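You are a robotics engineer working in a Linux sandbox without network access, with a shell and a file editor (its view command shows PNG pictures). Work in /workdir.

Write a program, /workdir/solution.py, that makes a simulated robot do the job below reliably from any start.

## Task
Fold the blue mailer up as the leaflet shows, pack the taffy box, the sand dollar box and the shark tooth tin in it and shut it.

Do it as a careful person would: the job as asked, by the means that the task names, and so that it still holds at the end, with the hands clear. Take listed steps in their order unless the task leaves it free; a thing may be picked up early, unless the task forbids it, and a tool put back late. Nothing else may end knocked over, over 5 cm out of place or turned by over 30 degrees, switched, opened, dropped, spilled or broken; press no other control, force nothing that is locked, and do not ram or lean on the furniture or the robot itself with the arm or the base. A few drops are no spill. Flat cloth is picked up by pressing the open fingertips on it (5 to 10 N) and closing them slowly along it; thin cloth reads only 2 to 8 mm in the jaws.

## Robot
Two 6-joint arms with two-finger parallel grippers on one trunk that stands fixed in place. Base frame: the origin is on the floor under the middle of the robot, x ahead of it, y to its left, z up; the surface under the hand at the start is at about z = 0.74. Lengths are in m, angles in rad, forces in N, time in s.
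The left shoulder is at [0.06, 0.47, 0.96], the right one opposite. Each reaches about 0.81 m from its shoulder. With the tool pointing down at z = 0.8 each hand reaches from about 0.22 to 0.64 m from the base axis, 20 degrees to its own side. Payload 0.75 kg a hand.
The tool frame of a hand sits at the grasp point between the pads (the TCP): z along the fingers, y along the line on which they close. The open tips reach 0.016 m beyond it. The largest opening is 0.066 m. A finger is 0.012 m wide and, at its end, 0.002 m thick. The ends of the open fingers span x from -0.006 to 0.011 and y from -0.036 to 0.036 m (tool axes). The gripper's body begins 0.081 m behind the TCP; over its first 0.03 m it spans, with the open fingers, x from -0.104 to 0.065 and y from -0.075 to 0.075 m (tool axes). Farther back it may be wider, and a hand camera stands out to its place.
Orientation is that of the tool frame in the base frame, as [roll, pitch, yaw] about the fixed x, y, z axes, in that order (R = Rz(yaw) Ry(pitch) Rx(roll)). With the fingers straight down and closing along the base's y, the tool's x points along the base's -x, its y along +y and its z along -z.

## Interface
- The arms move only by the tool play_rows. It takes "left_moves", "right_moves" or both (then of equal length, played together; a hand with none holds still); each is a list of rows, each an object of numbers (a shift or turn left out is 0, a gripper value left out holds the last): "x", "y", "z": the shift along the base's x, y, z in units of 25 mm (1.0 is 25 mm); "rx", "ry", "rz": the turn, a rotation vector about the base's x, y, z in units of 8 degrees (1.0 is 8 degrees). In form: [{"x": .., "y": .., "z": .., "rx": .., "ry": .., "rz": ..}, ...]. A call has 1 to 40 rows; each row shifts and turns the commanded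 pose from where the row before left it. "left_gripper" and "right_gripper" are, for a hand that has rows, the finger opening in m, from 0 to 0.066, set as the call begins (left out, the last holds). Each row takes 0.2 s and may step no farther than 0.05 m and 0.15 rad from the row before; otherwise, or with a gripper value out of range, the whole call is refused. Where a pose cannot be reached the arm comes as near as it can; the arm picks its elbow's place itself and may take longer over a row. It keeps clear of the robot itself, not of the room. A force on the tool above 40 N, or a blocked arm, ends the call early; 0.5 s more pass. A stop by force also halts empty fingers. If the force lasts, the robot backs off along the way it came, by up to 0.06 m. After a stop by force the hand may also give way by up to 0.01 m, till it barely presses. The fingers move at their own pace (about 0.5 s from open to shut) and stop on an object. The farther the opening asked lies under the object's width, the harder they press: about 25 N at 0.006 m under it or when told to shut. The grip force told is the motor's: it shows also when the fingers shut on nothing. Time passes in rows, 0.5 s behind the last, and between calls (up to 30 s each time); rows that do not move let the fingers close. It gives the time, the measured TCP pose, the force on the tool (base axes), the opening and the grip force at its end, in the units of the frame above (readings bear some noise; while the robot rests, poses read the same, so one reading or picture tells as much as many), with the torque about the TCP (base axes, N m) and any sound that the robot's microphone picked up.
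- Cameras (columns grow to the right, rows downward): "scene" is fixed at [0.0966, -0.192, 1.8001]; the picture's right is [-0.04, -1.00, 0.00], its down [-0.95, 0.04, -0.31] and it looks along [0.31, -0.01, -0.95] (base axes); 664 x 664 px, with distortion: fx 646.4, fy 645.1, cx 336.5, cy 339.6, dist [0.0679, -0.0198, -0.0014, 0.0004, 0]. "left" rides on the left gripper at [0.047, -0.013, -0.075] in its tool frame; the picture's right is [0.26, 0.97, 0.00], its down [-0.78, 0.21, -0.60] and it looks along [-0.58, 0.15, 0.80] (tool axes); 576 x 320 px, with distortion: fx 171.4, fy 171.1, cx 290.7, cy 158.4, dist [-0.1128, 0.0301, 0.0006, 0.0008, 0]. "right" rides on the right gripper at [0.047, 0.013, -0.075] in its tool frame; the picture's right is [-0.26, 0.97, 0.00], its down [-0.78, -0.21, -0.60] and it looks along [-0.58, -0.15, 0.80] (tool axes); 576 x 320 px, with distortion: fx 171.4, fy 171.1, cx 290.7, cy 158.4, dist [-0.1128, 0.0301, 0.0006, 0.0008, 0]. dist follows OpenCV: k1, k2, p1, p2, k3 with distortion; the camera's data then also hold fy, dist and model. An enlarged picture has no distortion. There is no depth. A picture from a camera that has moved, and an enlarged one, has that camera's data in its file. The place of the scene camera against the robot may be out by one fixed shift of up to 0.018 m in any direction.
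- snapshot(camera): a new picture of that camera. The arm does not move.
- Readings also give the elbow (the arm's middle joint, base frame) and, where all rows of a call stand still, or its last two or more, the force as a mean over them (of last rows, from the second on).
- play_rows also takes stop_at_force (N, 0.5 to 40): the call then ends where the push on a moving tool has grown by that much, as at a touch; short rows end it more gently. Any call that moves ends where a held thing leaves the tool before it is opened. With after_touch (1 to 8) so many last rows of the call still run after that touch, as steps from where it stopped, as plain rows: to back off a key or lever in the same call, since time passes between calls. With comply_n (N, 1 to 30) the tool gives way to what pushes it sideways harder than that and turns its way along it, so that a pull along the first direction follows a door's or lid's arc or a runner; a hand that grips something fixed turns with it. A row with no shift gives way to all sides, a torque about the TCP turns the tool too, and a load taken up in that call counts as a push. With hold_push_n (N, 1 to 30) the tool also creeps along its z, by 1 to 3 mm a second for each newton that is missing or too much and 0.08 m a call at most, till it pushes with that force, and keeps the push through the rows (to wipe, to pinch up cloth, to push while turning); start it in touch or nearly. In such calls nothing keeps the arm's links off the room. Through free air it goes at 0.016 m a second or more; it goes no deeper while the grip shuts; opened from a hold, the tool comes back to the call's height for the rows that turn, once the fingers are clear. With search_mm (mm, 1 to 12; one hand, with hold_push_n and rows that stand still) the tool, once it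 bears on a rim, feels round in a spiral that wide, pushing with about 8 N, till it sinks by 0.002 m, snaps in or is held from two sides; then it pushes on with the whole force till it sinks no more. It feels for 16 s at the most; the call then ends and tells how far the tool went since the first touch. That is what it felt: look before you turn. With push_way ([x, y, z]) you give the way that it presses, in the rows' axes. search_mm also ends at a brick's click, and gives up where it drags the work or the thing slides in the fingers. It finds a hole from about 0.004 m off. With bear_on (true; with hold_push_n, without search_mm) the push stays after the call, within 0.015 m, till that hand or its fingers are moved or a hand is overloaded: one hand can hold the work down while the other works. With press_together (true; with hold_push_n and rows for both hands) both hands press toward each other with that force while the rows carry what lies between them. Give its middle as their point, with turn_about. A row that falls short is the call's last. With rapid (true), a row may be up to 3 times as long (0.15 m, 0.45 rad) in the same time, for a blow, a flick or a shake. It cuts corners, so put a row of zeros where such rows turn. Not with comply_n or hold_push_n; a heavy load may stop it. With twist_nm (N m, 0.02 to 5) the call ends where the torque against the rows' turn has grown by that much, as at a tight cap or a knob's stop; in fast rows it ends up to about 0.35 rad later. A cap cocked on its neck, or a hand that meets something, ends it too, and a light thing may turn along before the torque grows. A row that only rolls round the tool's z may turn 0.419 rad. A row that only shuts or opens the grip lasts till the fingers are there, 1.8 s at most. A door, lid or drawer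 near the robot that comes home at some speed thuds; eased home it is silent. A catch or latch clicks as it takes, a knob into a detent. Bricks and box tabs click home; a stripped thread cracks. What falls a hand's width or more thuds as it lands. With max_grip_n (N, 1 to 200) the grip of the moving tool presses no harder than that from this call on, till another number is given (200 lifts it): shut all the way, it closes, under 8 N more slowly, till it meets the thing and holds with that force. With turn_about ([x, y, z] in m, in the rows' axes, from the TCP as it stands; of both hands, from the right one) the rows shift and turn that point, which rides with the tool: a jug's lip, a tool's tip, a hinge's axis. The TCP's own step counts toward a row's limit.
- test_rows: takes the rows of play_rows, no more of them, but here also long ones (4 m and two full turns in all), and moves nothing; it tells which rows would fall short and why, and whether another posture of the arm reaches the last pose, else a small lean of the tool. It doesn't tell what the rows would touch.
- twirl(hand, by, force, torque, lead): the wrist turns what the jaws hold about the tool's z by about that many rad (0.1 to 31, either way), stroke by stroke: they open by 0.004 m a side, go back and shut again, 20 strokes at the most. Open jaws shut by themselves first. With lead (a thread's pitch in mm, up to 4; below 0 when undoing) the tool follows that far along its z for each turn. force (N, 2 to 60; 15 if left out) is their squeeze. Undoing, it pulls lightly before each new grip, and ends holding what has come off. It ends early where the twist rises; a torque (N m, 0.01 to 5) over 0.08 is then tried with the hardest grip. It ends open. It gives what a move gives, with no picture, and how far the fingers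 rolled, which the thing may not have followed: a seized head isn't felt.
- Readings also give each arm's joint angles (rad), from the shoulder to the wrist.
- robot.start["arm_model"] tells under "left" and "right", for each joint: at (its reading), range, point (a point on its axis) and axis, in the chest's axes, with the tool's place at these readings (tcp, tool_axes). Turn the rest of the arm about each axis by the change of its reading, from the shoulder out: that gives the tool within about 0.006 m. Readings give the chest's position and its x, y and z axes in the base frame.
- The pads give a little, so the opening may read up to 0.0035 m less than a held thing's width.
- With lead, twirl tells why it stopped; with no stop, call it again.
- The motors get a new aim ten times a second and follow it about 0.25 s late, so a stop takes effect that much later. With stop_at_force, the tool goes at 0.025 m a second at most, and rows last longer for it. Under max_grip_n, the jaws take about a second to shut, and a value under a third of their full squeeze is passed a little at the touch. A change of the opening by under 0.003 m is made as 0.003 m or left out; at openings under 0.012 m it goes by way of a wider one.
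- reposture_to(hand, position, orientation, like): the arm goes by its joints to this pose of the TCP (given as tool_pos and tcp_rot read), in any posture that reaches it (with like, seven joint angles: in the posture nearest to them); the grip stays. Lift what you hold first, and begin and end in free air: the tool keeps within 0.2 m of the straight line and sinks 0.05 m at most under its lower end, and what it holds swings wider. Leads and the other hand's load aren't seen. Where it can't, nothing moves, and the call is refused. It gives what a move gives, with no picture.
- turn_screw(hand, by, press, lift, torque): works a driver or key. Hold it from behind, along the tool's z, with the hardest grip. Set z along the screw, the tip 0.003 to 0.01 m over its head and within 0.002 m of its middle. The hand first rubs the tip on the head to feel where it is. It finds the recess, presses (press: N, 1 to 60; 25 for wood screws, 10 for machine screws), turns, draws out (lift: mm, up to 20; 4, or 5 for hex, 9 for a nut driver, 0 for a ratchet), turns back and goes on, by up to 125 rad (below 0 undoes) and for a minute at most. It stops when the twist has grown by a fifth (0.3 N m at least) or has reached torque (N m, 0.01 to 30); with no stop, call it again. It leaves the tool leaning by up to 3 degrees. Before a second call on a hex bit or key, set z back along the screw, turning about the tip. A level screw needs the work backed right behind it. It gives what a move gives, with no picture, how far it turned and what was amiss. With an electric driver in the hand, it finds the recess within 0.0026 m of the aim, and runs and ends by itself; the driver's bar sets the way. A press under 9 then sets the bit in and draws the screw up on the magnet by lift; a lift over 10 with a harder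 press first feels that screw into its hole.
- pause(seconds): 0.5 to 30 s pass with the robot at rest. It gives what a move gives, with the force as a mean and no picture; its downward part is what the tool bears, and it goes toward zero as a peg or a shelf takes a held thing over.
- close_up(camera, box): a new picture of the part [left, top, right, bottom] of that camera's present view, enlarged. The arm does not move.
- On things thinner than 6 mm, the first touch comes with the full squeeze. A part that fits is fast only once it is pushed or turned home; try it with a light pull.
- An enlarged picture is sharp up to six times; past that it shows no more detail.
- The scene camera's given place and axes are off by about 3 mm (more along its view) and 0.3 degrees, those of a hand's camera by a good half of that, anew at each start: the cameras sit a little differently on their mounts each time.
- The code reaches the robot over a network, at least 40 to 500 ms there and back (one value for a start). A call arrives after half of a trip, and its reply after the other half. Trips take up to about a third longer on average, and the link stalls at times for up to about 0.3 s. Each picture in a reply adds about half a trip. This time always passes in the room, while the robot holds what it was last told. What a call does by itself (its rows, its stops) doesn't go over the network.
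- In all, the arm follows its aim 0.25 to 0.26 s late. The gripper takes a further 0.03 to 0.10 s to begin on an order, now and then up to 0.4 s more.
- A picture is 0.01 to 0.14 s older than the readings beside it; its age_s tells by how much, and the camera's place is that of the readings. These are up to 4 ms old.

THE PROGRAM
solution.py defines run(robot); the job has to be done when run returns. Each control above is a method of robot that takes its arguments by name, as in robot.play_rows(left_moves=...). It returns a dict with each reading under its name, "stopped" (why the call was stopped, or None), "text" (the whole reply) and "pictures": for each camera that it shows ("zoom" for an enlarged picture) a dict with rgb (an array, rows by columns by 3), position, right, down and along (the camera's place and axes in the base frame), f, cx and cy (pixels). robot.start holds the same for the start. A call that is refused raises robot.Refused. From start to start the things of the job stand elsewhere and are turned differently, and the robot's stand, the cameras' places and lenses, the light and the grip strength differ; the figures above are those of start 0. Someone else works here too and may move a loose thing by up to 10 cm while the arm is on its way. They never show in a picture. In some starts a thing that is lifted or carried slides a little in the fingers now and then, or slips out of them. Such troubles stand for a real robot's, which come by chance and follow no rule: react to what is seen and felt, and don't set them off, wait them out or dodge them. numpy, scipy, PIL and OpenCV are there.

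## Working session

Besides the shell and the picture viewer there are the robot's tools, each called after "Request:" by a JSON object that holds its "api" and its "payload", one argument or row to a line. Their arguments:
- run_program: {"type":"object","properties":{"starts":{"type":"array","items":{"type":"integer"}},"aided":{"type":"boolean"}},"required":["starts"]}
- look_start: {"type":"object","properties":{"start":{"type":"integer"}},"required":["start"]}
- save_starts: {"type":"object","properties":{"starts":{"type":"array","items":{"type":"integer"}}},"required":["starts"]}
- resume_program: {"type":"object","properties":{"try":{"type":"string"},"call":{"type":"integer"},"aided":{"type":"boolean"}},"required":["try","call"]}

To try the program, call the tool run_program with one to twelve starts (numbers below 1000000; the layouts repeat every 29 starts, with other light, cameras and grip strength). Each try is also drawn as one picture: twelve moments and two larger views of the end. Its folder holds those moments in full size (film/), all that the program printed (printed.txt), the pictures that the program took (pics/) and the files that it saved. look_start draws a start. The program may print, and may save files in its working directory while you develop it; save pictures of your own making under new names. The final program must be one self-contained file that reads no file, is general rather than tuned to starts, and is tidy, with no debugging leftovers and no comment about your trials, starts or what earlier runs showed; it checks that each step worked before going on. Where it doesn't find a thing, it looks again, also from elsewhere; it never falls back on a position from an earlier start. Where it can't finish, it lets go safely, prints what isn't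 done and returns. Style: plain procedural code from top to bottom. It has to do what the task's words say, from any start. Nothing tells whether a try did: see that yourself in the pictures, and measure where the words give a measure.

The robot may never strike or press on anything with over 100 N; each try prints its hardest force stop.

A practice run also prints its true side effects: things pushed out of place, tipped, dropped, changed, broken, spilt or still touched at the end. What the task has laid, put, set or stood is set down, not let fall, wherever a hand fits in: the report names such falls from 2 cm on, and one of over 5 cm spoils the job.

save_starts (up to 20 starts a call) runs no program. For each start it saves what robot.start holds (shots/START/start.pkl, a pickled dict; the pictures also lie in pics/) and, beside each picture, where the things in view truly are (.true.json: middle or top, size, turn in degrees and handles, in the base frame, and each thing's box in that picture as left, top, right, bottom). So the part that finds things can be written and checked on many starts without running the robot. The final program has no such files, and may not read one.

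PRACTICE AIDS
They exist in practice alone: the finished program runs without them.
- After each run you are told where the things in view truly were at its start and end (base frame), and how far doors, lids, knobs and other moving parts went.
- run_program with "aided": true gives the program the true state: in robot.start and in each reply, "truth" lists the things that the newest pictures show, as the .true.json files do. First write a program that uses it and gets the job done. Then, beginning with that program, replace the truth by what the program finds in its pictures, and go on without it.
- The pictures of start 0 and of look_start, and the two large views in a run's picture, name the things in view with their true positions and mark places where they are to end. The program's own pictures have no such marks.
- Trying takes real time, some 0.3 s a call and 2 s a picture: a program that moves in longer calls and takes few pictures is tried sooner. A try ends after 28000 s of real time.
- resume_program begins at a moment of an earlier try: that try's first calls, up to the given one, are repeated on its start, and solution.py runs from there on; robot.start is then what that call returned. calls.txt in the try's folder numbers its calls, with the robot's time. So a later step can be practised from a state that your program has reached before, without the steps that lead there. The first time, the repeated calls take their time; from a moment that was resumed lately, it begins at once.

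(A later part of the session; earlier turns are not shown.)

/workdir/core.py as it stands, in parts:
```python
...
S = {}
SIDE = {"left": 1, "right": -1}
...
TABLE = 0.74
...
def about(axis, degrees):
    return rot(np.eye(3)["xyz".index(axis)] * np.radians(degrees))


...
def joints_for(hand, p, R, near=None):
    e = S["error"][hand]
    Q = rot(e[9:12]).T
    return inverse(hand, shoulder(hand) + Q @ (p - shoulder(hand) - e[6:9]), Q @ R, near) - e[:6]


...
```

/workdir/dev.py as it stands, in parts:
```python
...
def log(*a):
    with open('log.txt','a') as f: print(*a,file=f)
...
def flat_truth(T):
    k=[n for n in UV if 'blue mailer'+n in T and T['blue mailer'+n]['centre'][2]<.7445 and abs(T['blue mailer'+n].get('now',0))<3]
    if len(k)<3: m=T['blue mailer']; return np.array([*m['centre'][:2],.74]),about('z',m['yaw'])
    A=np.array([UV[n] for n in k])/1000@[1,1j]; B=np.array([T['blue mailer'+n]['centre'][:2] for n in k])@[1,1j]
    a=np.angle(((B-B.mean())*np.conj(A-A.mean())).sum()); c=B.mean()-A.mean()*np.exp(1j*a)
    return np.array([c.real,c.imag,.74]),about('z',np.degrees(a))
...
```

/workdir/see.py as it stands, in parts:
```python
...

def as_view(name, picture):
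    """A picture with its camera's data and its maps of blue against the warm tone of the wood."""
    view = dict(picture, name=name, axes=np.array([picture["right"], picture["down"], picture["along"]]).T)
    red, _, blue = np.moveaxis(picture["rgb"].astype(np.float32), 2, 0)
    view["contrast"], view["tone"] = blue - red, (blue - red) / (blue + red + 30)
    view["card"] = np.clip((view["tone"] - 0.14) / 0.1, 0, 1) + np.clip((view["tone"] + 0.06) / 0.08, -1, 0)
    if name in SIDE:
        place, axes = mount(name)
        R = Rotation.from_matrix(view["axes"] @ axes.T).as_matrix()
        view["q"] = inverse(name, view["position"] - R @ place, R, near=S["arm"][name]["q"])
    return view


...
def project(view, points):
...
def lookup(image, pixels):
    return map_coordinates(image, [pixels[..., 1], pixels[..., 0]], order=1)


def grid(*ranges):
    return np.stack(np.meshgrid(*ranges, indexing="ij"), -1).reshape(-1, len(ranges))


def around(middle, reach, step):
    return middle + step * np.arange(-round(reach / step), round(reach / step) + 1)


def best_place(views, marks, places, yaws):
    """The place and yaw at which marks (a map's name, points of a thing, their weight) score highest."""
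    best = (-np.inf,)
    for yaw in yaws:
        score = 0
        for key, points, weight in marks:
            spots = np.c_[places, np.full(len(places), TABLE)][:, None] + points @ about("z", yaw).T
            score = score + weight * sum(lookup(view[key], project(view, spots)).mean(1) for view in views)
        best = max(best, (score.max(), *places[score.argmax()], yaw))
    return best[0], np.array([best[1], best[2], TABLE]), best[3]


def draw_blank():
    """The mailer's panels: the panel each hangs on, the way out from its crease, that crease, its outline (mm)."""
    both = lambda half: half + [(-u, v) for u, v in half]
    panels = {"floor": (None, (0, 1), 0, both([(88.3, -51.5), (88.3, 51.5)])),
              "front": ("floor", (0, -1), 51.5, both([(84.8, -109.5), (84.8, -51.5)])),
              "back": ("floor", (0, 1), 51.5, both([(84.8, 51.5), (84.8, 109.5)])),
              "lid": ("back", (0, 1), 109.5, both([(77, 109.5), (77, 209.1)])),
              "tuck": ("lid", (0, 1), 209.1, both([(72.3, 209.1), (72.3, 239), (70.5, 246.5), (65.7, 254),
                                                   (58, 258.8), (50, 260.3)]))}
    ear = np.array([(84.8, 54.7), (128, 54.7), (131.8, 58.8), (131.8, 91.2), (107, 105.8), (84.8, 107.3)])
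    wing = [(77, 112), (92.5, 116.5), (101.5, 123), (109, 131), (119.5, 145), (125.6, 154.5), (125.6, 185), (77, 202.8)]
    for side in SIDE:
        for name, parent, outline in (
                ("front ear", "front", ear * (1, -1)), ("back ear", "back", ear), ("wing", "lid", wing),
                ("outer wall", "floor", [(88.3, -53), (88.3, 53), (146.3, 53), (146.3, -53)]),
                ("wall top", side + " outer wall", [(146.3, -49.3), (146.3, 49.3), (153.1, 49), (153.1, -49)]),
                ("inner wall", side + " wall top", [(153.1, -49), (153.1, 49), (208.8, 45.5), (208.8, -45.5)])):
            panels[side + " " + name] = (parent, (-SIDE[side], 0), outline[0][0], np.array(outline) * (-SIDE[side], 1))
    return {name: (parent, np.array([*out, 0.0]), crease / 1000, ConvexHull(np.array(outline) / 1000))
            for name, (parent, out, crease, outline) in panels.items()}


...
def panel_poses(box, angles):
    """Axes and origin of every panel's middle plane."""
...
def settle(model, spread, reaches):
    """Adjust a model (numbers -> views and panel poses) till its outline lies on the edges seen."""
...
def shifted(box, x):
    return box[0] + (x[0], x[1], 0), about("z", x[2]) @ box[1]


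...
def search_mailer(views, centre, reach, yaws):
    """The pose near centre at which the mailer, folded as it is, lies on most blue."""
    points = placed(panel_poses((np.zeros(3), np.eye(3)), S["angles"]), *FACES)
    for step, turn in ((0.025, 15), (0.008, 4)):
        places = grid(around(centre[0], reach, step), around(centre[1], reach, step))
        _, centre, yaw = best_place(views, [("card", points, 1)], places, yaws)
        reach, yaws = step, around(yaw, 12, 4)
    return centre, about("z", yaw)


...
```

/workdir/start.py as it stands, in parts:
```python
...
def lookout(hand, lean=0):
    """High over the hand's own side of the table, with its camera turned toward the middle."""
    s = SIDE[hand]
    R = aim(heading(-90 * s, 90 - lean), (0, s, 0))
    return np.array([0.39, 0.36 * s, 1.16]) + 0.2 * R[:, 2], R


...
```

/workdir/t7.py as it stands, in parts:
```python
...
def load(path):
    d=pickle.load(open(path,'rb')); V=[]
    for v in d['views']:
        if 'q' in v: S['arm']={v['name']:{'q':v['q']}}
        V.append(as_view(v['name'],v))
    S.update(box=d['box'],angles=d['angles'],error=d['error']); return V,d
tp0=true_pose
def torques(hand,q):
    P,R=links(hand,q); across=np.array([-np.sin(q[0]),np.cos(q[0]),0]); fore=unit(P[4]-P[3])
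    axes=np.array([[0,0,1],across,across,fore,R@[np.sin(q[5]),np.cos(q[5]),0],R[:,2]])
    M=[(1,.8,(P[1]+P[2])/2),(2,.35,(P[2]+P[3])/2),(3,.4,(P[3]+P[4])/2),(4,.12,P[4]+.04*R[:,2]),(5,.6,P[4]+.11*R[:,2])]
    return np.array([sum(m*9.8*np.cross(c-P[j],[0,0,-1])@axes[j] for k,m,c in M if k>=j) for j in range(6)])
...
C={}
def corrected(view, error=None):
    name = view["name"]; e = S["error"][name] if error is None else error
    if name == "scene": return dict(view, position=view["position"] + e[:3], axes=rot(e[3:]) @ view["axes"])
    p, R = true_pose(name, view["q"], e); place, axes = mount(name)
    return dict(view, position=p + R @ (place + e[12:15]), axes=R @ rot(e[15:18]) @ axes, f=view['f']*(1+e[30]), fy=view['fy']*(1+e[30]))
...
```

View /workdir/m0.png

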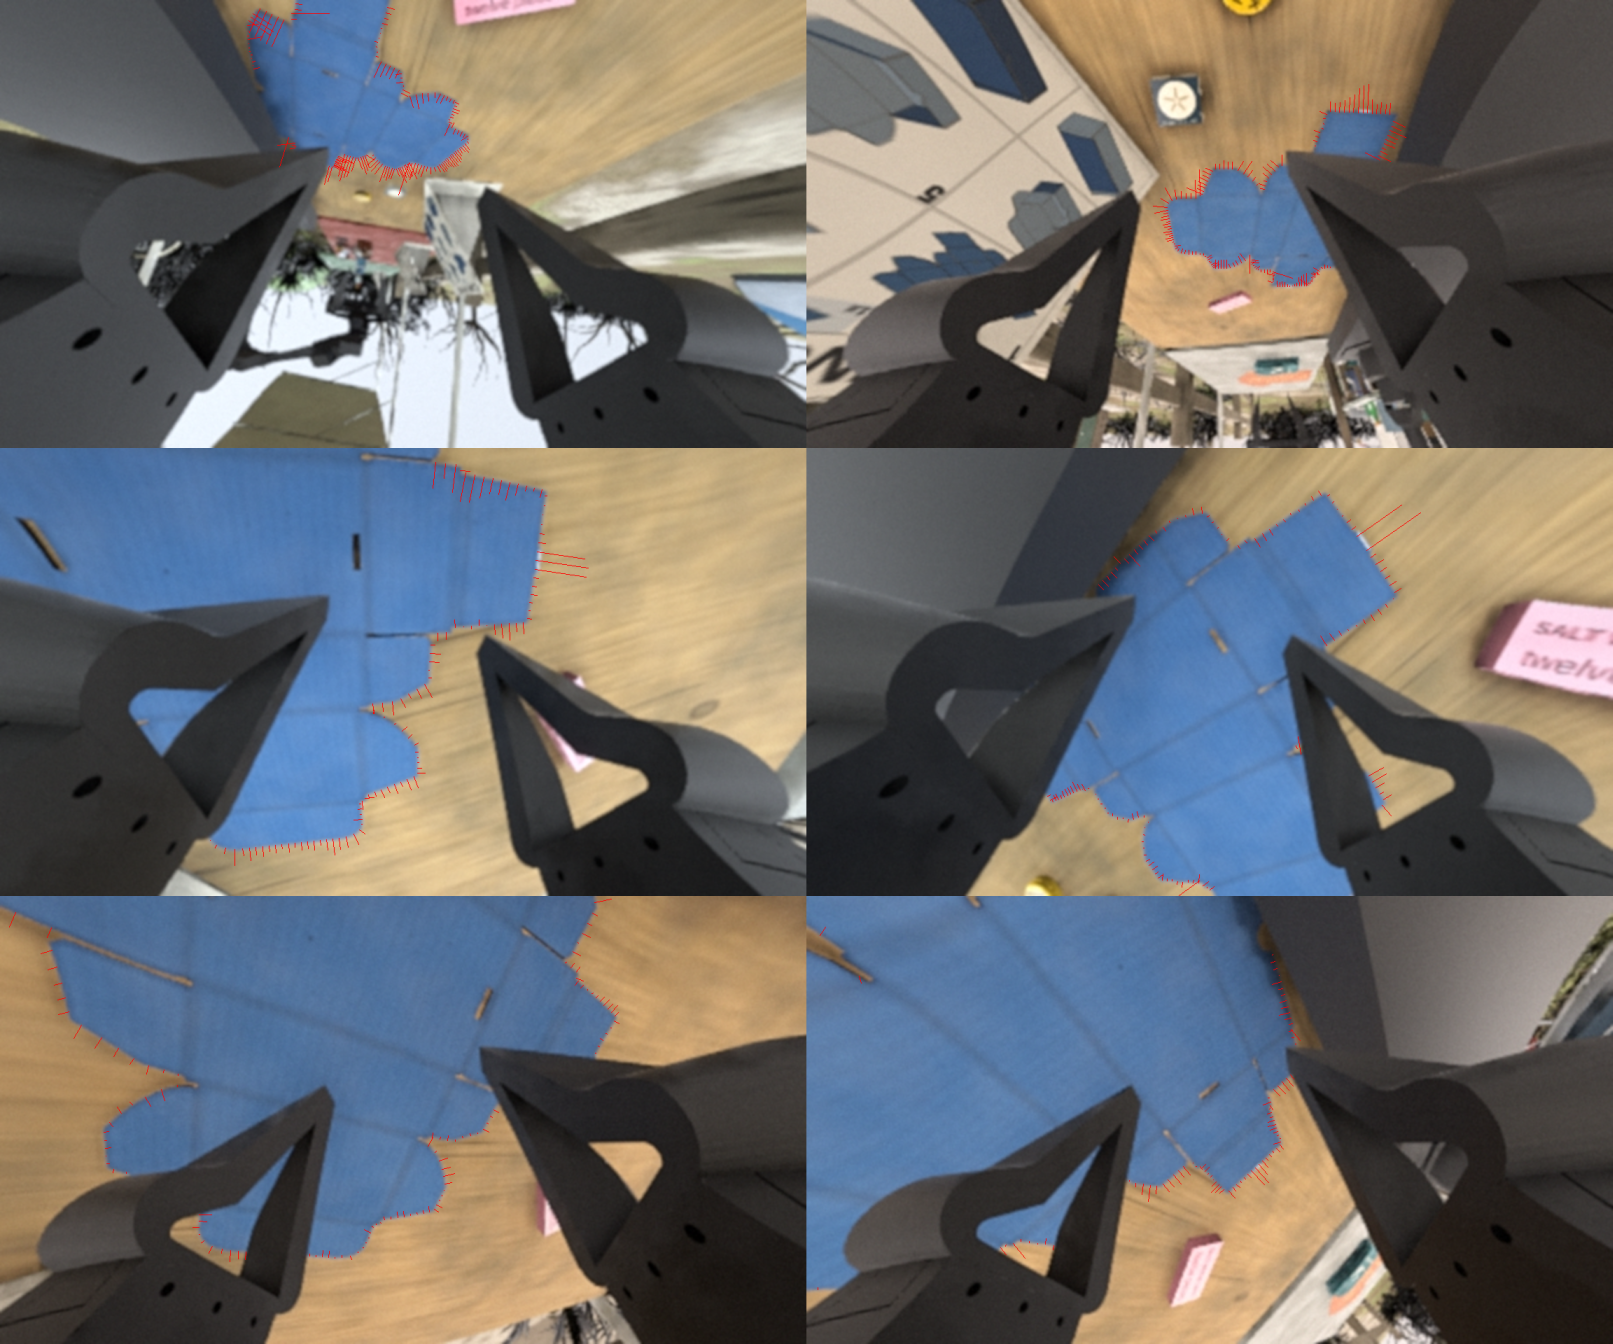

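```bash
cd /workdir && cat > t8.py <<'EOF'
exec(open('t7.py').read().split("if __name__")[0])
def true_pose(hand,q,error=None):
    e=S['error'][hand] if error is None else error
    key=(hand,q.tobytes()); return tp0(hand,q+e[18:24]*C[key][0]+e[24:30]*C[key][1],e)
def cal(views,a,b):
    arm = np.r_[np.radians([0.5, 0.7, 0.7, 3, 3, 3]), [.001] * 3, [0.0035] * 3, [0.002] * 3, [0.0035] * 3,[a]*6,[b]*6,1e-9]; n=len(arm)
    spread = np.r_[arm, arm, [0.01] * 3, [0.005] * 3, 0.05, 0.05, 20]
    errors = lambda x: {"left": x[:n], "right": x[n:2*n], "scene": x[2*n:2*n+6]}
    model = lambda x: ([corrected(view, errors(x)[view["name"]]) for view in views], panel_poses(shifted(S["box"], x[-3:]), {}))
    x, miss, matches = settle(model, spread, (.03,.02,.012,.006,.003,.003))
    return errors(x),shifted(S['box'],x[-3:]),miss
for p in ('21','12','9'):
  V,d=load('runs/052_start%s/v01_cal.pkl'%p); c,M=flat_truth(d['truth'])
  for mode in ('dir','tanh','sincos'):
    last={h:joints_for(h,*lookout(h,12)) for h in SIDE}
    for v in V:
        if 'q' in v:
            h=v['name']; q=v['q']; t=torques(h,q)
            C[(h,q.tobytes())]={'dir':(np.tanh((q-last[h])/.02),0*q),'tanh':(np.tanh(t/.03),t*[0,.3,.5,2,2,0]),'sincos':(np.sin(q),np.cos(q))}[mode]; last[h]=q
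    e,b,miss=cal(V,.006,.006); print(p,mode,((b[0]-c)*1e3).round(1)[:2],np.median(miss).round(3),*[np.degrees(e[h][18:30]).round(2) for h in SIDE])
EOF
python3 t8.py
```

```text
21 dir [ 5.7 -0.5] 0.283 [-0.   -0.01 -0.   -0.13 -0.03  0.03  0.    0.    0.    0.    0.    0.  ] [-0.   -0.05 -0.15 -0.11 -0.06 -0.04  0.    0.    0.    0.    0.    0.  ]
21 tanh [6.2 0.4] 0.344 [ 0.    0.02 -0.05 -0.07 -0.05  0.    0.    0.17  0.04  0.36  0.05  0.  ] [ 0.    0.01 -0.29 -0.12  0.12  0.    0.    0.07  0.56  0.46 -0.02  0.  ]
21 sincos [7.3 0. ] 0.325 [-0.21  0.23  0.28 -0.17  0.14 -0.08 -0.15  0.18  0.05 -0.4  -0.    0.31] [-0.19 -0.28 -0.08 -0.18 -0.15 -0.07  0.49  0.1   0.35  0.32  0.31 -0.15]
12 dir [3.1 1.3] 0.226 [-0.   -0.02 -0.04 -0.01 -0.02  0.04  0.    0.    0.    0.    0.    0.  ] [-0.02  0.03  0.02 -0.01  0.03  0.03  0.    0.    0.    0.    0.    0.  ]
12 tanh [3.  1.3] 0.226 [ 0.   -0.05 -0.09 -0.04 -0.01  0.    0.    0.1   0.1   0.11 -0.02  0.  ] [ 0.    0.03  0.06 -0.01 -0.03  0.    0.    0.05  0.06 -0.06 -0.04  0.  ]
12 sincos [3.2 1.6] 0.219 [-0.14 -0.05 -0.    0.02 -0.02 -0.02 -0.    0.03  0.18 -0.19  0.04  0.09] [ 0.03 -0.04  0.03  0.13  0.07  0.04  0.31 -0.01  0.12  0.14 -0.03 -0.12]
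9 dir [-0.5 -1.9] 0.244 [-0.01 -0.   -0.    0.03 -0.01  0.01  0.    0.    0.    0.    0.    0.  ] [ 0.    0.01  0.   -0.01  0.01  0.    0.    0.    0.    0.    0.    0.  ]
9 tanh [-0.7 -1.6] 0.241 [ 0.    0.03  0.05  0.01  0.01  0.    0.    0.09 -0.14 -0.11 -0.04  0.  ] [ 0.   -0.02  0.01 -0.03  0.01  0.    0.    0.02 -0.03  0.03 -0.09  0.  ]
9 sincos [-0.9 -1.3] 0.23 [-0.06  0.12  0.2   0.12  0.02  0.08 -0.1   0.19  0.21 -0.23 -0.08  0.17] [-0.2  -0.02 -0.02  0.07 -0.06 -0.01 -0.1   0.04  0.07  0.13 -0.02  0.01]
```

```bash
cd /workdir && cat > t9.py <<'EOF'
exec(open('t7.py').read().split("tp0=")[0])
SZ={'taff':'taffy box','sand':'sand dollar box','shar':'shark tooth tin'}
rows=[]
for r in sorted(glob.glob('runs/052*')):
    V,d=load(r+'/v01_cal.pkl'); row=[]
    for k,name in SZ.items():
        f=glob.glob(r+'/v*_%s.pkl'%k); t=d['truth'][name]
        W=(load(f[0])[0] if f else V[:1]); load(glob.glob(r+'/v*_sand.pkl')[0]); h=W[0]['name']
        for v in (W[0],[v for v in V[:6] if v['name']==h][1],V[6]):
            v=corrected(v); g=grid(around(0,.065,.001)[::-1],around(0,.065,.001)[::-1],[0])+[*t['centre'][:2],.756]
            q=project(v,g).astype(np.float32).reshape(131,131,2); row.append(cv2.remap(v['rgb'][:,:,::-1],q[...,0],q[...,1],cv2.INTER_LINEAR))
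        im=row[-3]; print(k,im[60:70,60:70].reshape(-1,3).mean(0)[::-1].round(),np.median(im[:10].reshape(-1,3),0)[::-1],end=' | ')
    print(); rows.append(np.hstack(row))
cv2.imwrite('m0.png',np.vstack(rows))
EOF
python3 t9.py
```

```text
taff [250. 211. 221.] [195. 164. 115.] | sand [224. 206. 174.] [151. 128.  94.] | shar [205. 164.  60.] [168. 134.  87.] | 
taff [237. 180. 196.] [194. 165. 120.] | sand [222. 223. 207.] [163. 142. 103.] | shar [192. 177. 101.] [177.  155.5 114. ] | 
taff [234. 168. 192.] [167. 149. 114.] | sand [232. 218. 195.] [182. 152. 110.] | shar [219. 186.  67.] [202. 168. 121.] | 
taff [236. 184. 207.] [203. 176. 132.] | sand [217. 199. 173.] [129. 101.  68.] | shar [223. 177.  54.] [183. 146.  98.] | 
taff [243. 189. 212.] [187. 168. 128.] | sand [214. 211. 196.] [164. 140.  98.] | shar [225. 214. 135.] [169. 156. 119.] | 
taff [227. 161. 171.] [180. 152. 104.] | sand [226. 215. 180.] [159. 130.  84.] | shar [180. 146.  45.] [122. 115.  79.] | 
```

View /workdir/m0.png

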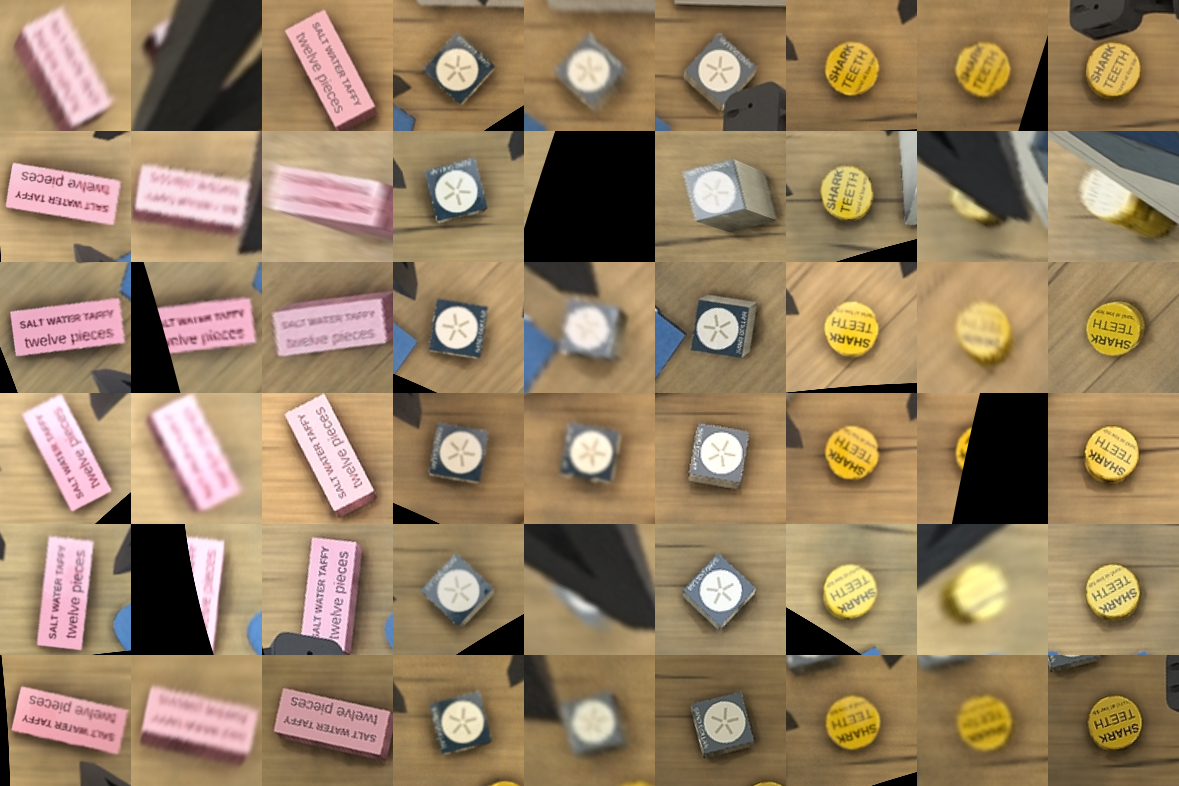

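```bash
cd /workdir && python3 - <<'EOF'
s=open('see.py').read()
old=s[s.index('def best_place'):s.index('def draw_blank')]
new='''def best_place(views, marks, places, yaws):
    """Score, place and yaw at which a thing's marks (a map's name, points on the thing) are all seen best."""
    best = (-np.inf,)
    places = np.c_[places, np.full(len(places), TABLE)]
    for yaw in yaws:
        spots = [(key, places[:, None] + points @ about("z", yaw).T) for key, points in marks]
        score = sum(np.min([lookup(view[key], project(view, points)).mean(1) for key, points in spots], 0)
                    for view in views)
        best = max(best, (score.max(), places[score.argmax()], yaw), key=lambda found: found[0])
    return best


def square(centre, reach, step):
    return grid(around(centre[0], reach, step), around(centre[1], reach, step))


'''
s=s.replace(old,new)
s=s.replace('''        places = grid(around(centre[0], reach, step), around(centre[1], reach, step))
        _, centre, yaw = best_place(views, [("card", points, 1)], places, yaws)
''','''        _, centre, yaw = best_place(views, [("card", points)], square(centre, reach, step), yaws)
''')
s=s.replace('''def as_view(name''','''def ramp(values, low, high):
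    return np.clip((values - low) / (high - low), 0, 1)


def as_view(name''')
s=s.replace('''np.clip((view["tone"] - 0.14) / 0.1, 0, 1) + np.clip((view["tone"] + 0.06) / 0.08, -1, 0)''','''ramp(view["tone"], 0.14, 0.24) - ramp(view["tone"], -0.06, -0.14)''')
open('see.py','w').write(s)
EOF
cat > find.py <<'EOF'


TAFFY, SAND, TIN = "taffy box", "sand dollar box", "shark tooth tin"
ITEMS = {TAFFY: np.array([0.110, 0.045]), SAND: np.array([0.052, 0.052]), TIN: np.array([0.053, 0.053])}
THICK = 0.016
REGION = grid(around(0.47, 0.32, 0.008), around(0, 0.6, 0.008))


def coloured(view):
    """The corrected view with maps of the items' colours, which are judged against that of the wood."""
    view = corrected(view)
    colour = np.log(cv2.GaussianBlur(view["rgb"], (0, 0), 0.7).astype(np.float32) + 5)
    pixels = project(view, np.c_[REGION, np.full(len(REGION), TABLE)])
    pixels = pixels[lookup(view["tone"], pixels) < -0.13].astype(int)
    wood = np.median(colour[pixels[:, 1], pixels[:, 0]], 0) if len(pixels) > 20 else np.log([185, 155, 110])
    red, light, blue = np.moveaxis(colour - wood, 2, 0)
    red, blue = red - light, blue - light
    view["yellow"] = ramp(0.3 * np.minimum(light, 0) - blue, 0.08, 0.2)
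    view["pink"] = ramp(blue, 0.2, 0.32) * ramp(red, -0.1, -0.03) * ramp(light, -0.9, -0.6)
    view["cream"] = ramp(light, 0.1, 0.25) * ramp(blue, 0.06, 0.14)
    view["slate"] = ramp(blue, 0.15, 0.28) * ramp(red, -0.08, -0.16) * ramp(light, 0.3, 0.1)
    view["solid"] = np.maximum(view["yellow"], ramp(blue, 0.1, 0.3))
    view["wood"] = (1 - view["solid"]) * ramp(red, -0.16, -0.1)
    view["bare"] = 1.6 * view["wood"]
    return view


def ring(radius, height, corners=False):
    angles = np.radians(np.arange(0, 360, 15))
    points = np.c_[np.cos(angles), np.sin(angles)]
    if corners:
        points /= np.abs(points).max(1, keepdims=True)
    return np.c_[points * radius, np.full(len(points), height)]


def find_item(name, views, places):
    """Place and yaw of an item that lies at one of these places, or None."""
    half, corners = ITEMS[name] / 2, name != TIN
    colour = {TAFFY: "pink", SAND: "cream", TIN: "yellow"}[name]
    marks = [(colour, ring(0.014, THICK)), ("bare", ring(np.linalg.norm(half) + 0.012, THICK / 2))]
    if name == SAND:
        marks.append(("slate", ring(0.0255, THICK)))
    _, place, _ = best_place(views, marks, places, [0])
    yaws = {TAFFY: range(0, 180, 10), SAND: range(0, 90, 10), TIN: [0]}[name]
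    marks = [(colour, ring(0.014 if name == SAND else half - 0.004, THICK, name == TAFFY)),
             ("bare", ring(half + 0.012, THICK / 2, corners))]
    if name == SAND:
        marks.append(("slate", ring(0.022, THICK, True)[3::6]))
    score, place, yaw = best_place(views, marks, square(place, half[0] - 0.015, 0.004), yaws)
    if score < 0.5:
        return None
    outline = [("solid", np.r_[ring(half - 0.0005, THICK, corners), ring(half - 0.0005, 0.002, corners)])]
    return best_place(views, outline, square(place, 0.006, 0.001), around(yaw, 10 * corners, 2))[1:]
EOF
cat > t9.py <<'EOF'
exec(open('t7.py').read().split("tp0=")[0]); exec(open('find.py').read())
SZ={'taff':'taffy box','sand':'sand dollar box','shar':'shark tooth tin'}
def err(f,t,name):
    if f is None: return 'NONE'
    m={TAFFY:180,SAND:90,TIN:1e-9}[name]; return '(%.0f %.0f) %.0f'%(*((f[0]-t['centre'])[:2]*1e3),(f[1]-t['yaw']+m/2)%m-m/2)
bp=best_place; SC=[]
def best_place(*a): r=bp(*a); SC.append(round(r[0],1)); return r
for r in sorted(glob.glob('runs/052*')):
    V,d=load(r+'/v01_cal.pkl'); load(glob.glob(r+'/v*_sand.pkl')[0]); C=[coloured(v) for v in V[:7]]; t0=time.time()
    for k,name in SZ.items():
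        f=glob.glob(r+'/v*_%s.pkl'%k); t=d['truth'][name]; SC.clear()
        print(r[-7:],k,'all',err(find_item(name,C,REGION),t,name),'hands',err(find_item(name,C[:6],REGION),t,name),'scene',err(find_item(name,C[6:],REGION),t,name),end=' ')
        if f: W=[coloured(load(f[0])[0][0])]; print('hover',err(find_item(name,W,square(t['centre'],.12,.006)),t,name),end=' ')
        print([float(x) for x in SC[1::3]])
    print(round(time.time()-t0,1))
EOF
python3 t9.py
```

```text
_start0 taff all (-2 -2) 0 hands (-1 -1) 4 scene (-3 -2) 0 [5.0, 4.099999904632568, 1.0]
_start0 sand all (-1 -4) 0 hands (-1 -4) 0 scene (-9 -6) -2 hover (-1 2) 0 [2.299999952316284, 1.2999999523162842, 1.0, 1.0]
_start0 shar all (-3 0) -0 hands (-3 0) -0 scene (-3 -1) -0 hover (-3 0) -0 [3.4000000953674316, 2.4000000953674316, 1.0, 1.0]
2.1
start12 taff all (3 4) -2 hands (3 3) 0 scene (-5 -26) -6 hover (3 2) 0 [4.199999809265137, 3.5999999046325684, 0.8999999761581421, 1.0]
start12 sand all (6 3) 0 hands (6 3) 0 scene (10 7) 6 hover (10 3) 0 [1.600000023841858, 1.2000000476837158, 0.6000000238418579, 1.0]
start12 shar all (5 5) -0 hands (5 6) -0 scene (-11 -33) -0 hover (5 5) -0 [5.0, 4.699999809265137, 0.5, 0.8999999761581421]
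1.8
start15 taff all (-0 -1) 1 hands (-0 -1) -1 scene (-0 -2) 1 hover (0 -2) 1 [4.599999904632568, 3.5999999046325684, 1.0, 1.0]
start15 sand all (2 7) -7 hands (2 7) -9 scene (1 7) -1 hover (3 -1) -1 [4.099999904632568, 3.0999999046325684, 1.0, 1.0]
start15 shar all (-7 17) -0 hands (-9 21) -0 scene (-2 1) -0 hover (0 -1) -0 [2.4000000953674316, 2.0999999046325684, 1.0, 1.0]
1.8
start21 taff all (6 -2) 1 hands (7 -1) 3 scene NONE hover (6 -1) 1 [3.4000000953674316, 3.0999999046325684, 0.4000000059604645, 0.8999999761581421]
start21 sand all (7 1) -2 hands (8 3) -2 scene (5 1) 0 hover (10 -1) 0 [3.0, 2.0999999046325684, 1.0, 1.0]
start21 shar all (7 1) 0 hands (6 0) 0 scene (7 1) 0 hover (7 -1) 0 [2.4000000953674316, 1.5, 1.0, 1.0]
1.8
_start5 taff all (-6 -1) 1 hands (-6 -5) 7 scene (-6 -1) 1 hover (-4 0) 1 [2.299999952316284, 1.7000000476837158, 0.800000011920929, 1.0]
_start5 sand all (165 -99) 2 hands (165 -99) 2 scene (3 -1) 0 hover (4 6) 0 [2.9000000953674316, 2.4000000953674316, 1.0, 1.0]
_start5 shar all (-1 1) 0 hands (-1 1) 0 scene (-0 1) 0 hover (-1 0) 0 [4.400000095367432, 3.4000000953674316, 1.0, 1.0]
1.8
_start9 taff all (0 -4) -2 hands (2 -4) -2 scene (-1 -5) 0 hover (1 -5) 0 [4.099999904632568, 3.0999999046325684, 1.0, 1.0]
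_start9 sand all (-3 -2) 0 hands (4 -1) -2 scene (2 -1) 0 hover (-1 -2) 0 [3.299999952316284, 2.5, 1.0, 0.8999999761581421]
_start9 shar all (-1 -1) 0 hands (-3 15) 0 scene (-1 -2) 0 hover (-2 -1) 0 [4.0, 2.799999952316284, 1.0, 1.0]
1.9
```

```bash
cd /workdir && cat > t10.py <<'EOF'
exec(open('t7.py').read().split("tp0=")[0]); exec(open('find.py').read())
r='runs/052_start5'; V,d=load(r+'/v01_cal.pkl'); H,_=load(glob.glob(r+'/v*_sand.pkl')[0]); C=[coloured(v) for v in V[:7]+H]; rows=[]
for v in (C[0],C[1],C[3],C[7]):
    q=project(v,np.array([.736,-.21,.756])); im=v['rgb'][:,:,::-1].copy(); cv2.circle(im,tuple(np.int32(q)),12,(0,0,255),1)
    m=np.uint8(255*np.dstack([v['slate'],v['wood'],v['cream']])); rows.append(np.hstack([im,m]))
cv2.imwrite('m0.png',np.vstack(rows))
EOF
python3 t10.py
```

```text
(no output)
```

View /workdir/m0.png

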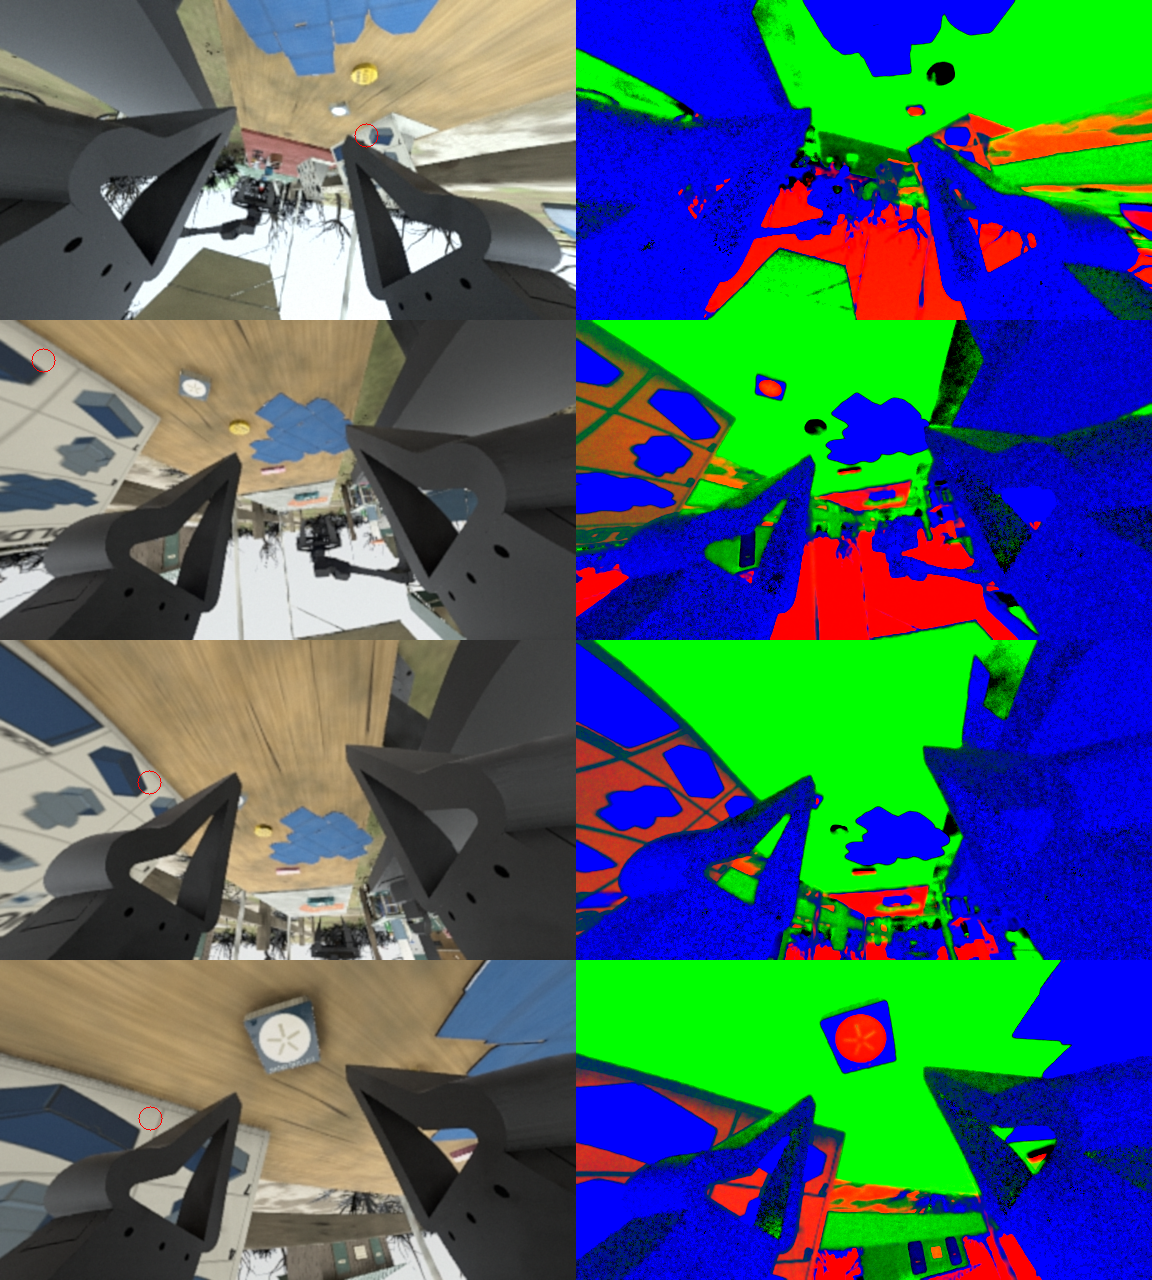

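```bash
cd /workdir && python3 - <<'EOF'
s=open('see.py').read()
old=s[s.index('def best_place'):s.index('def square')]
new='''def best_place(views, marks, places, yaws):
    """Score, place and yaw at which a thing's marks (a map's name, points on the thing, weights) are all seen best."""
    best = (-np.inf,)
    places = np.c_[places, np.full(len(places), TABLE)]
    for yaw in yaws:
        spots = [(key, places[:, None] + points @ about("z", yaw).T, weights) for key, points, weights in marks]
        seen = np.array([np.min([(lookup(view[key], project(view, points)) * weights).mean(1)
                                 for key, points, weights in spots], 0) for view in views])
        score = (seen * np.abs(seen)).sum(0)
        top = (score > score.max() - 0.01) & (np.abs(places - places[score.argmax()]).max(1) < 0.03)
        best = max(best, (score.max(), places[top].mean(0), yaw), key=lambda found: found[0])
    return best


'''
s=s.replace(old,new).replace('[("card", points)]','[("card", points, 1)]')
open('see.py','w').write(s)
s=open('find.py').read()
s=s[:s.index('def find_item')]+'''def find_item(name, views, places):
    """Place and yaw of an item that lies at one of these places, or None."""
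    half, corners = ITEMS[name] / 2, name != TIN
    marks = [({TAFFY: "pink", SAND: "cream", TIN: "yellow"}[name], ring(0.014, THICK), 1),
             ("wood", ring(np.linalg.norm(half) + 0.01, THICK / 2), 1.1)]
    score, place, _ = best_place(views, marks + [("slate", ring(0.0255, THICK), 1.3)] * (name == SAND), places, [0])
    if score < 0.3:
        return None
    yaws = {TAFFY: range(0, 180, 10), SAND: range(0, 90, 10), TIN: [0]}[name]
    for reach, step, margin in ((half[0] - 0.01, 0.004, 0.005), (0.004, 0.001, 0.002)):
        points = np.concatenate([ring(half + side * margin, height, corners)
                                 for side in (-1, 1) for height in (0, THICK)])
        marks = [("pink" if name == TAFFY else "solid", points, np.repeat([2, -2], len(points) // 2))]
        score, place, yaw = best_place(views, marks, square(place, reach, step), yaws)
        yaws = around(yaw, 8 * corners, 2)
    return (place, yaw) if score > 0.08 else None
'''
s=s.replace('''    view["wood"] = (1 - view["solid"]) * ramp(red, -0.16, -0.1)
    view["bare"] = 1.6 * view["wood"]
''','''    view["wood"] = (1 - view["yellow"]) * ramp(blue, 0.2, 0.12) * ramp(red, -0.12, -0.07)
''')
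open('find.py','w').write(s)
s=open('t9.py').read()
s=s.replace("round(r[0],1)","round(float(r[0]),2)").replace("[float(x) for x in SC[1::3]]","SC")
open('t9.py','w').write(s)
EOF
python3 t9.py
```

```text
_start0 taff all (-3 -2) 0 hands (-1 -3) 6 scene (-3 -3) 0 [4.97, 1.35, 0.61, 4.05, 0.76, 0.21, 1.0, 0.66, 0.48]
_start0 sand all (-3 -1) -2 hands (-4 -2) -2 scene (-3 0) 0 hover (-3 1) 0 [1.87, 1.11, 0.34, 1.11, 0.6, 0.2, 0.76, 0.57, 0.18, 0.88, 0.62, 0.48]
_start0 shar all (-2 -2) -0 hands (-6 1) -0 scene (-2 -1) -0 hover (-4 -1) -0 [2.96, 1.68, 0.46, 2.07, 1.18, 0.34, 0.96, 0.6, 0.23, 1.0, 0.69, 0.4]
2.5
start12 taff all (0 3) 0 hands (1 3) 0 scene NONE hover (2 3) 0 [3.52, 0.93, 0.26, 2.78, 0.85, 0.25, 0.86, 0.12, 0.03, 1.0, 0.8, 0.57]
start12 sand all (6 2) 0 hands (6 2) 0 scene (5 5) 0 hover (8 3) 0 [1.27, 1.16, 0.72, 1.03, 1.04, 0.67, 0.41, 0.18, 0.1, 1.0, 0.7, 0.47]
start12 shar all (5 6) -0 hands (5 6) -0 scene NONE hover (4 5) -0 [4.18, 1.53, 0.45, 4.18, 1.52, 0.45, 0.47, 0.04, 0.02, 1.0, 0.53, 0.37]
2.4
start15 taff all (-0 -2) -1 hands (1 -2) -1 scene (-0 -1) 1 hover (0 -2) 1 [4.43, 1.73, 0.71, 3.46, 1.43, 0.59, 1.0, 0.33, 0.14, 1.0, 0.74, 0.55]
start15 sand all (-1 1) 1 hands (-0 1) -3 scene (-1 1) 1 hover (0 1) 1 [2.63, 1.56, 0.58, 1.65, 1.3, 0.41, 0.99, 0.51, 0.18, 0.99, 0.64, 0.51]
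start15 shar all NONE hands NONE scene (-2 1) -0 hover (-2 -0) -0 [2.38, 0.23, 0.05, 2.38, 0.23, 0.05, 1.0, 0.67, 0.29, 1.0, 0.62, 0.36]
2.4
start21 taff all (6 1) 9 hands (8 -5) -5 scene NONE hover (6 -2) -1 [3.22, 0.67, 0.19, 3.01, 0.61, 0.18, 0.34, 0.09, 0.04, 1.0, 0.69, 0.42]
start21 sand all (6 1) 0 hands (8 4) -2 scene (5 1) 0 hover (7 0) 0 [2.99, 2.23, 0.9, 2.01, 1.47, 0.47, 0.98, 0.78, 0.51, 1.0, 0.68, 0.44]
start21 shar all (8 1) 0 hands (9 1) 0 scene (7 1) 0 hover (6 -0) 0 [1.98, 1.06, 0.44, 1.12, 0.51, 0.23, 0.93, 0.65, 0.27, 1.0, 0.63, 0.41]
2.3
_start5 taff all (-4 -0) 1 hands (-5 0) 3 scene (-5 -1) 1 hover (-4 0) 1 [2.27, 0.59, 0.24, 1.35, 0.25, 0.13, 0.93, 0.37, 0.15, 0.93, 0.66, 0.55]
_start5 sand all (0 2) 0 hands (-0 2) 0 scene (1 1) 2 hover (-0 2) 0 [2.08, 1.83, 0.65, 1.19, 1.19, 0.38, 0.98, 0.81, 0.29, 1.0, 0.55, 0.34]
_start5 shar all (-0 1) 0 hands (0 2) 0 scene (-0 1) 0 hover (-1 1) 0 [2.99, 1.34, 0.51, 2.18, 0.76, 0.26, 0.85, 0.58, 0.25, 0.81, 0.51, 0.32]
2.3
_start9 taff all (0 -4) 0 hands (1 -4) 0 scene (-0 -4) -2 hover (1 -4) 0 [3.84, 1.22, 0.54, 2.92, 0.77, 0.31, 1.0, 0.47, 0.26, 1.0, 0.67, 0.58]
_start9 sand all (-2 -3) 0 hands (-3 -2) -2 scene (-2 -3) 0 hover (-2 -2) 0 [3.25, 1.93, 0.69, 2.25, 1.13, 0.29, 1.0, 0.8, 0.42, 0.94, 0.73, 0.48]
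_start9 shar all (1 -1) 0 hands (-5 1) 0 scene (-1 -2) 0 hover (-2 -2) 0 [3.59, 1.72, 0.48, 2.59, 0.92, 0.24, 1.0, 0.77, 0.27, 1.0, 0.66, 0.36]
2.3
```

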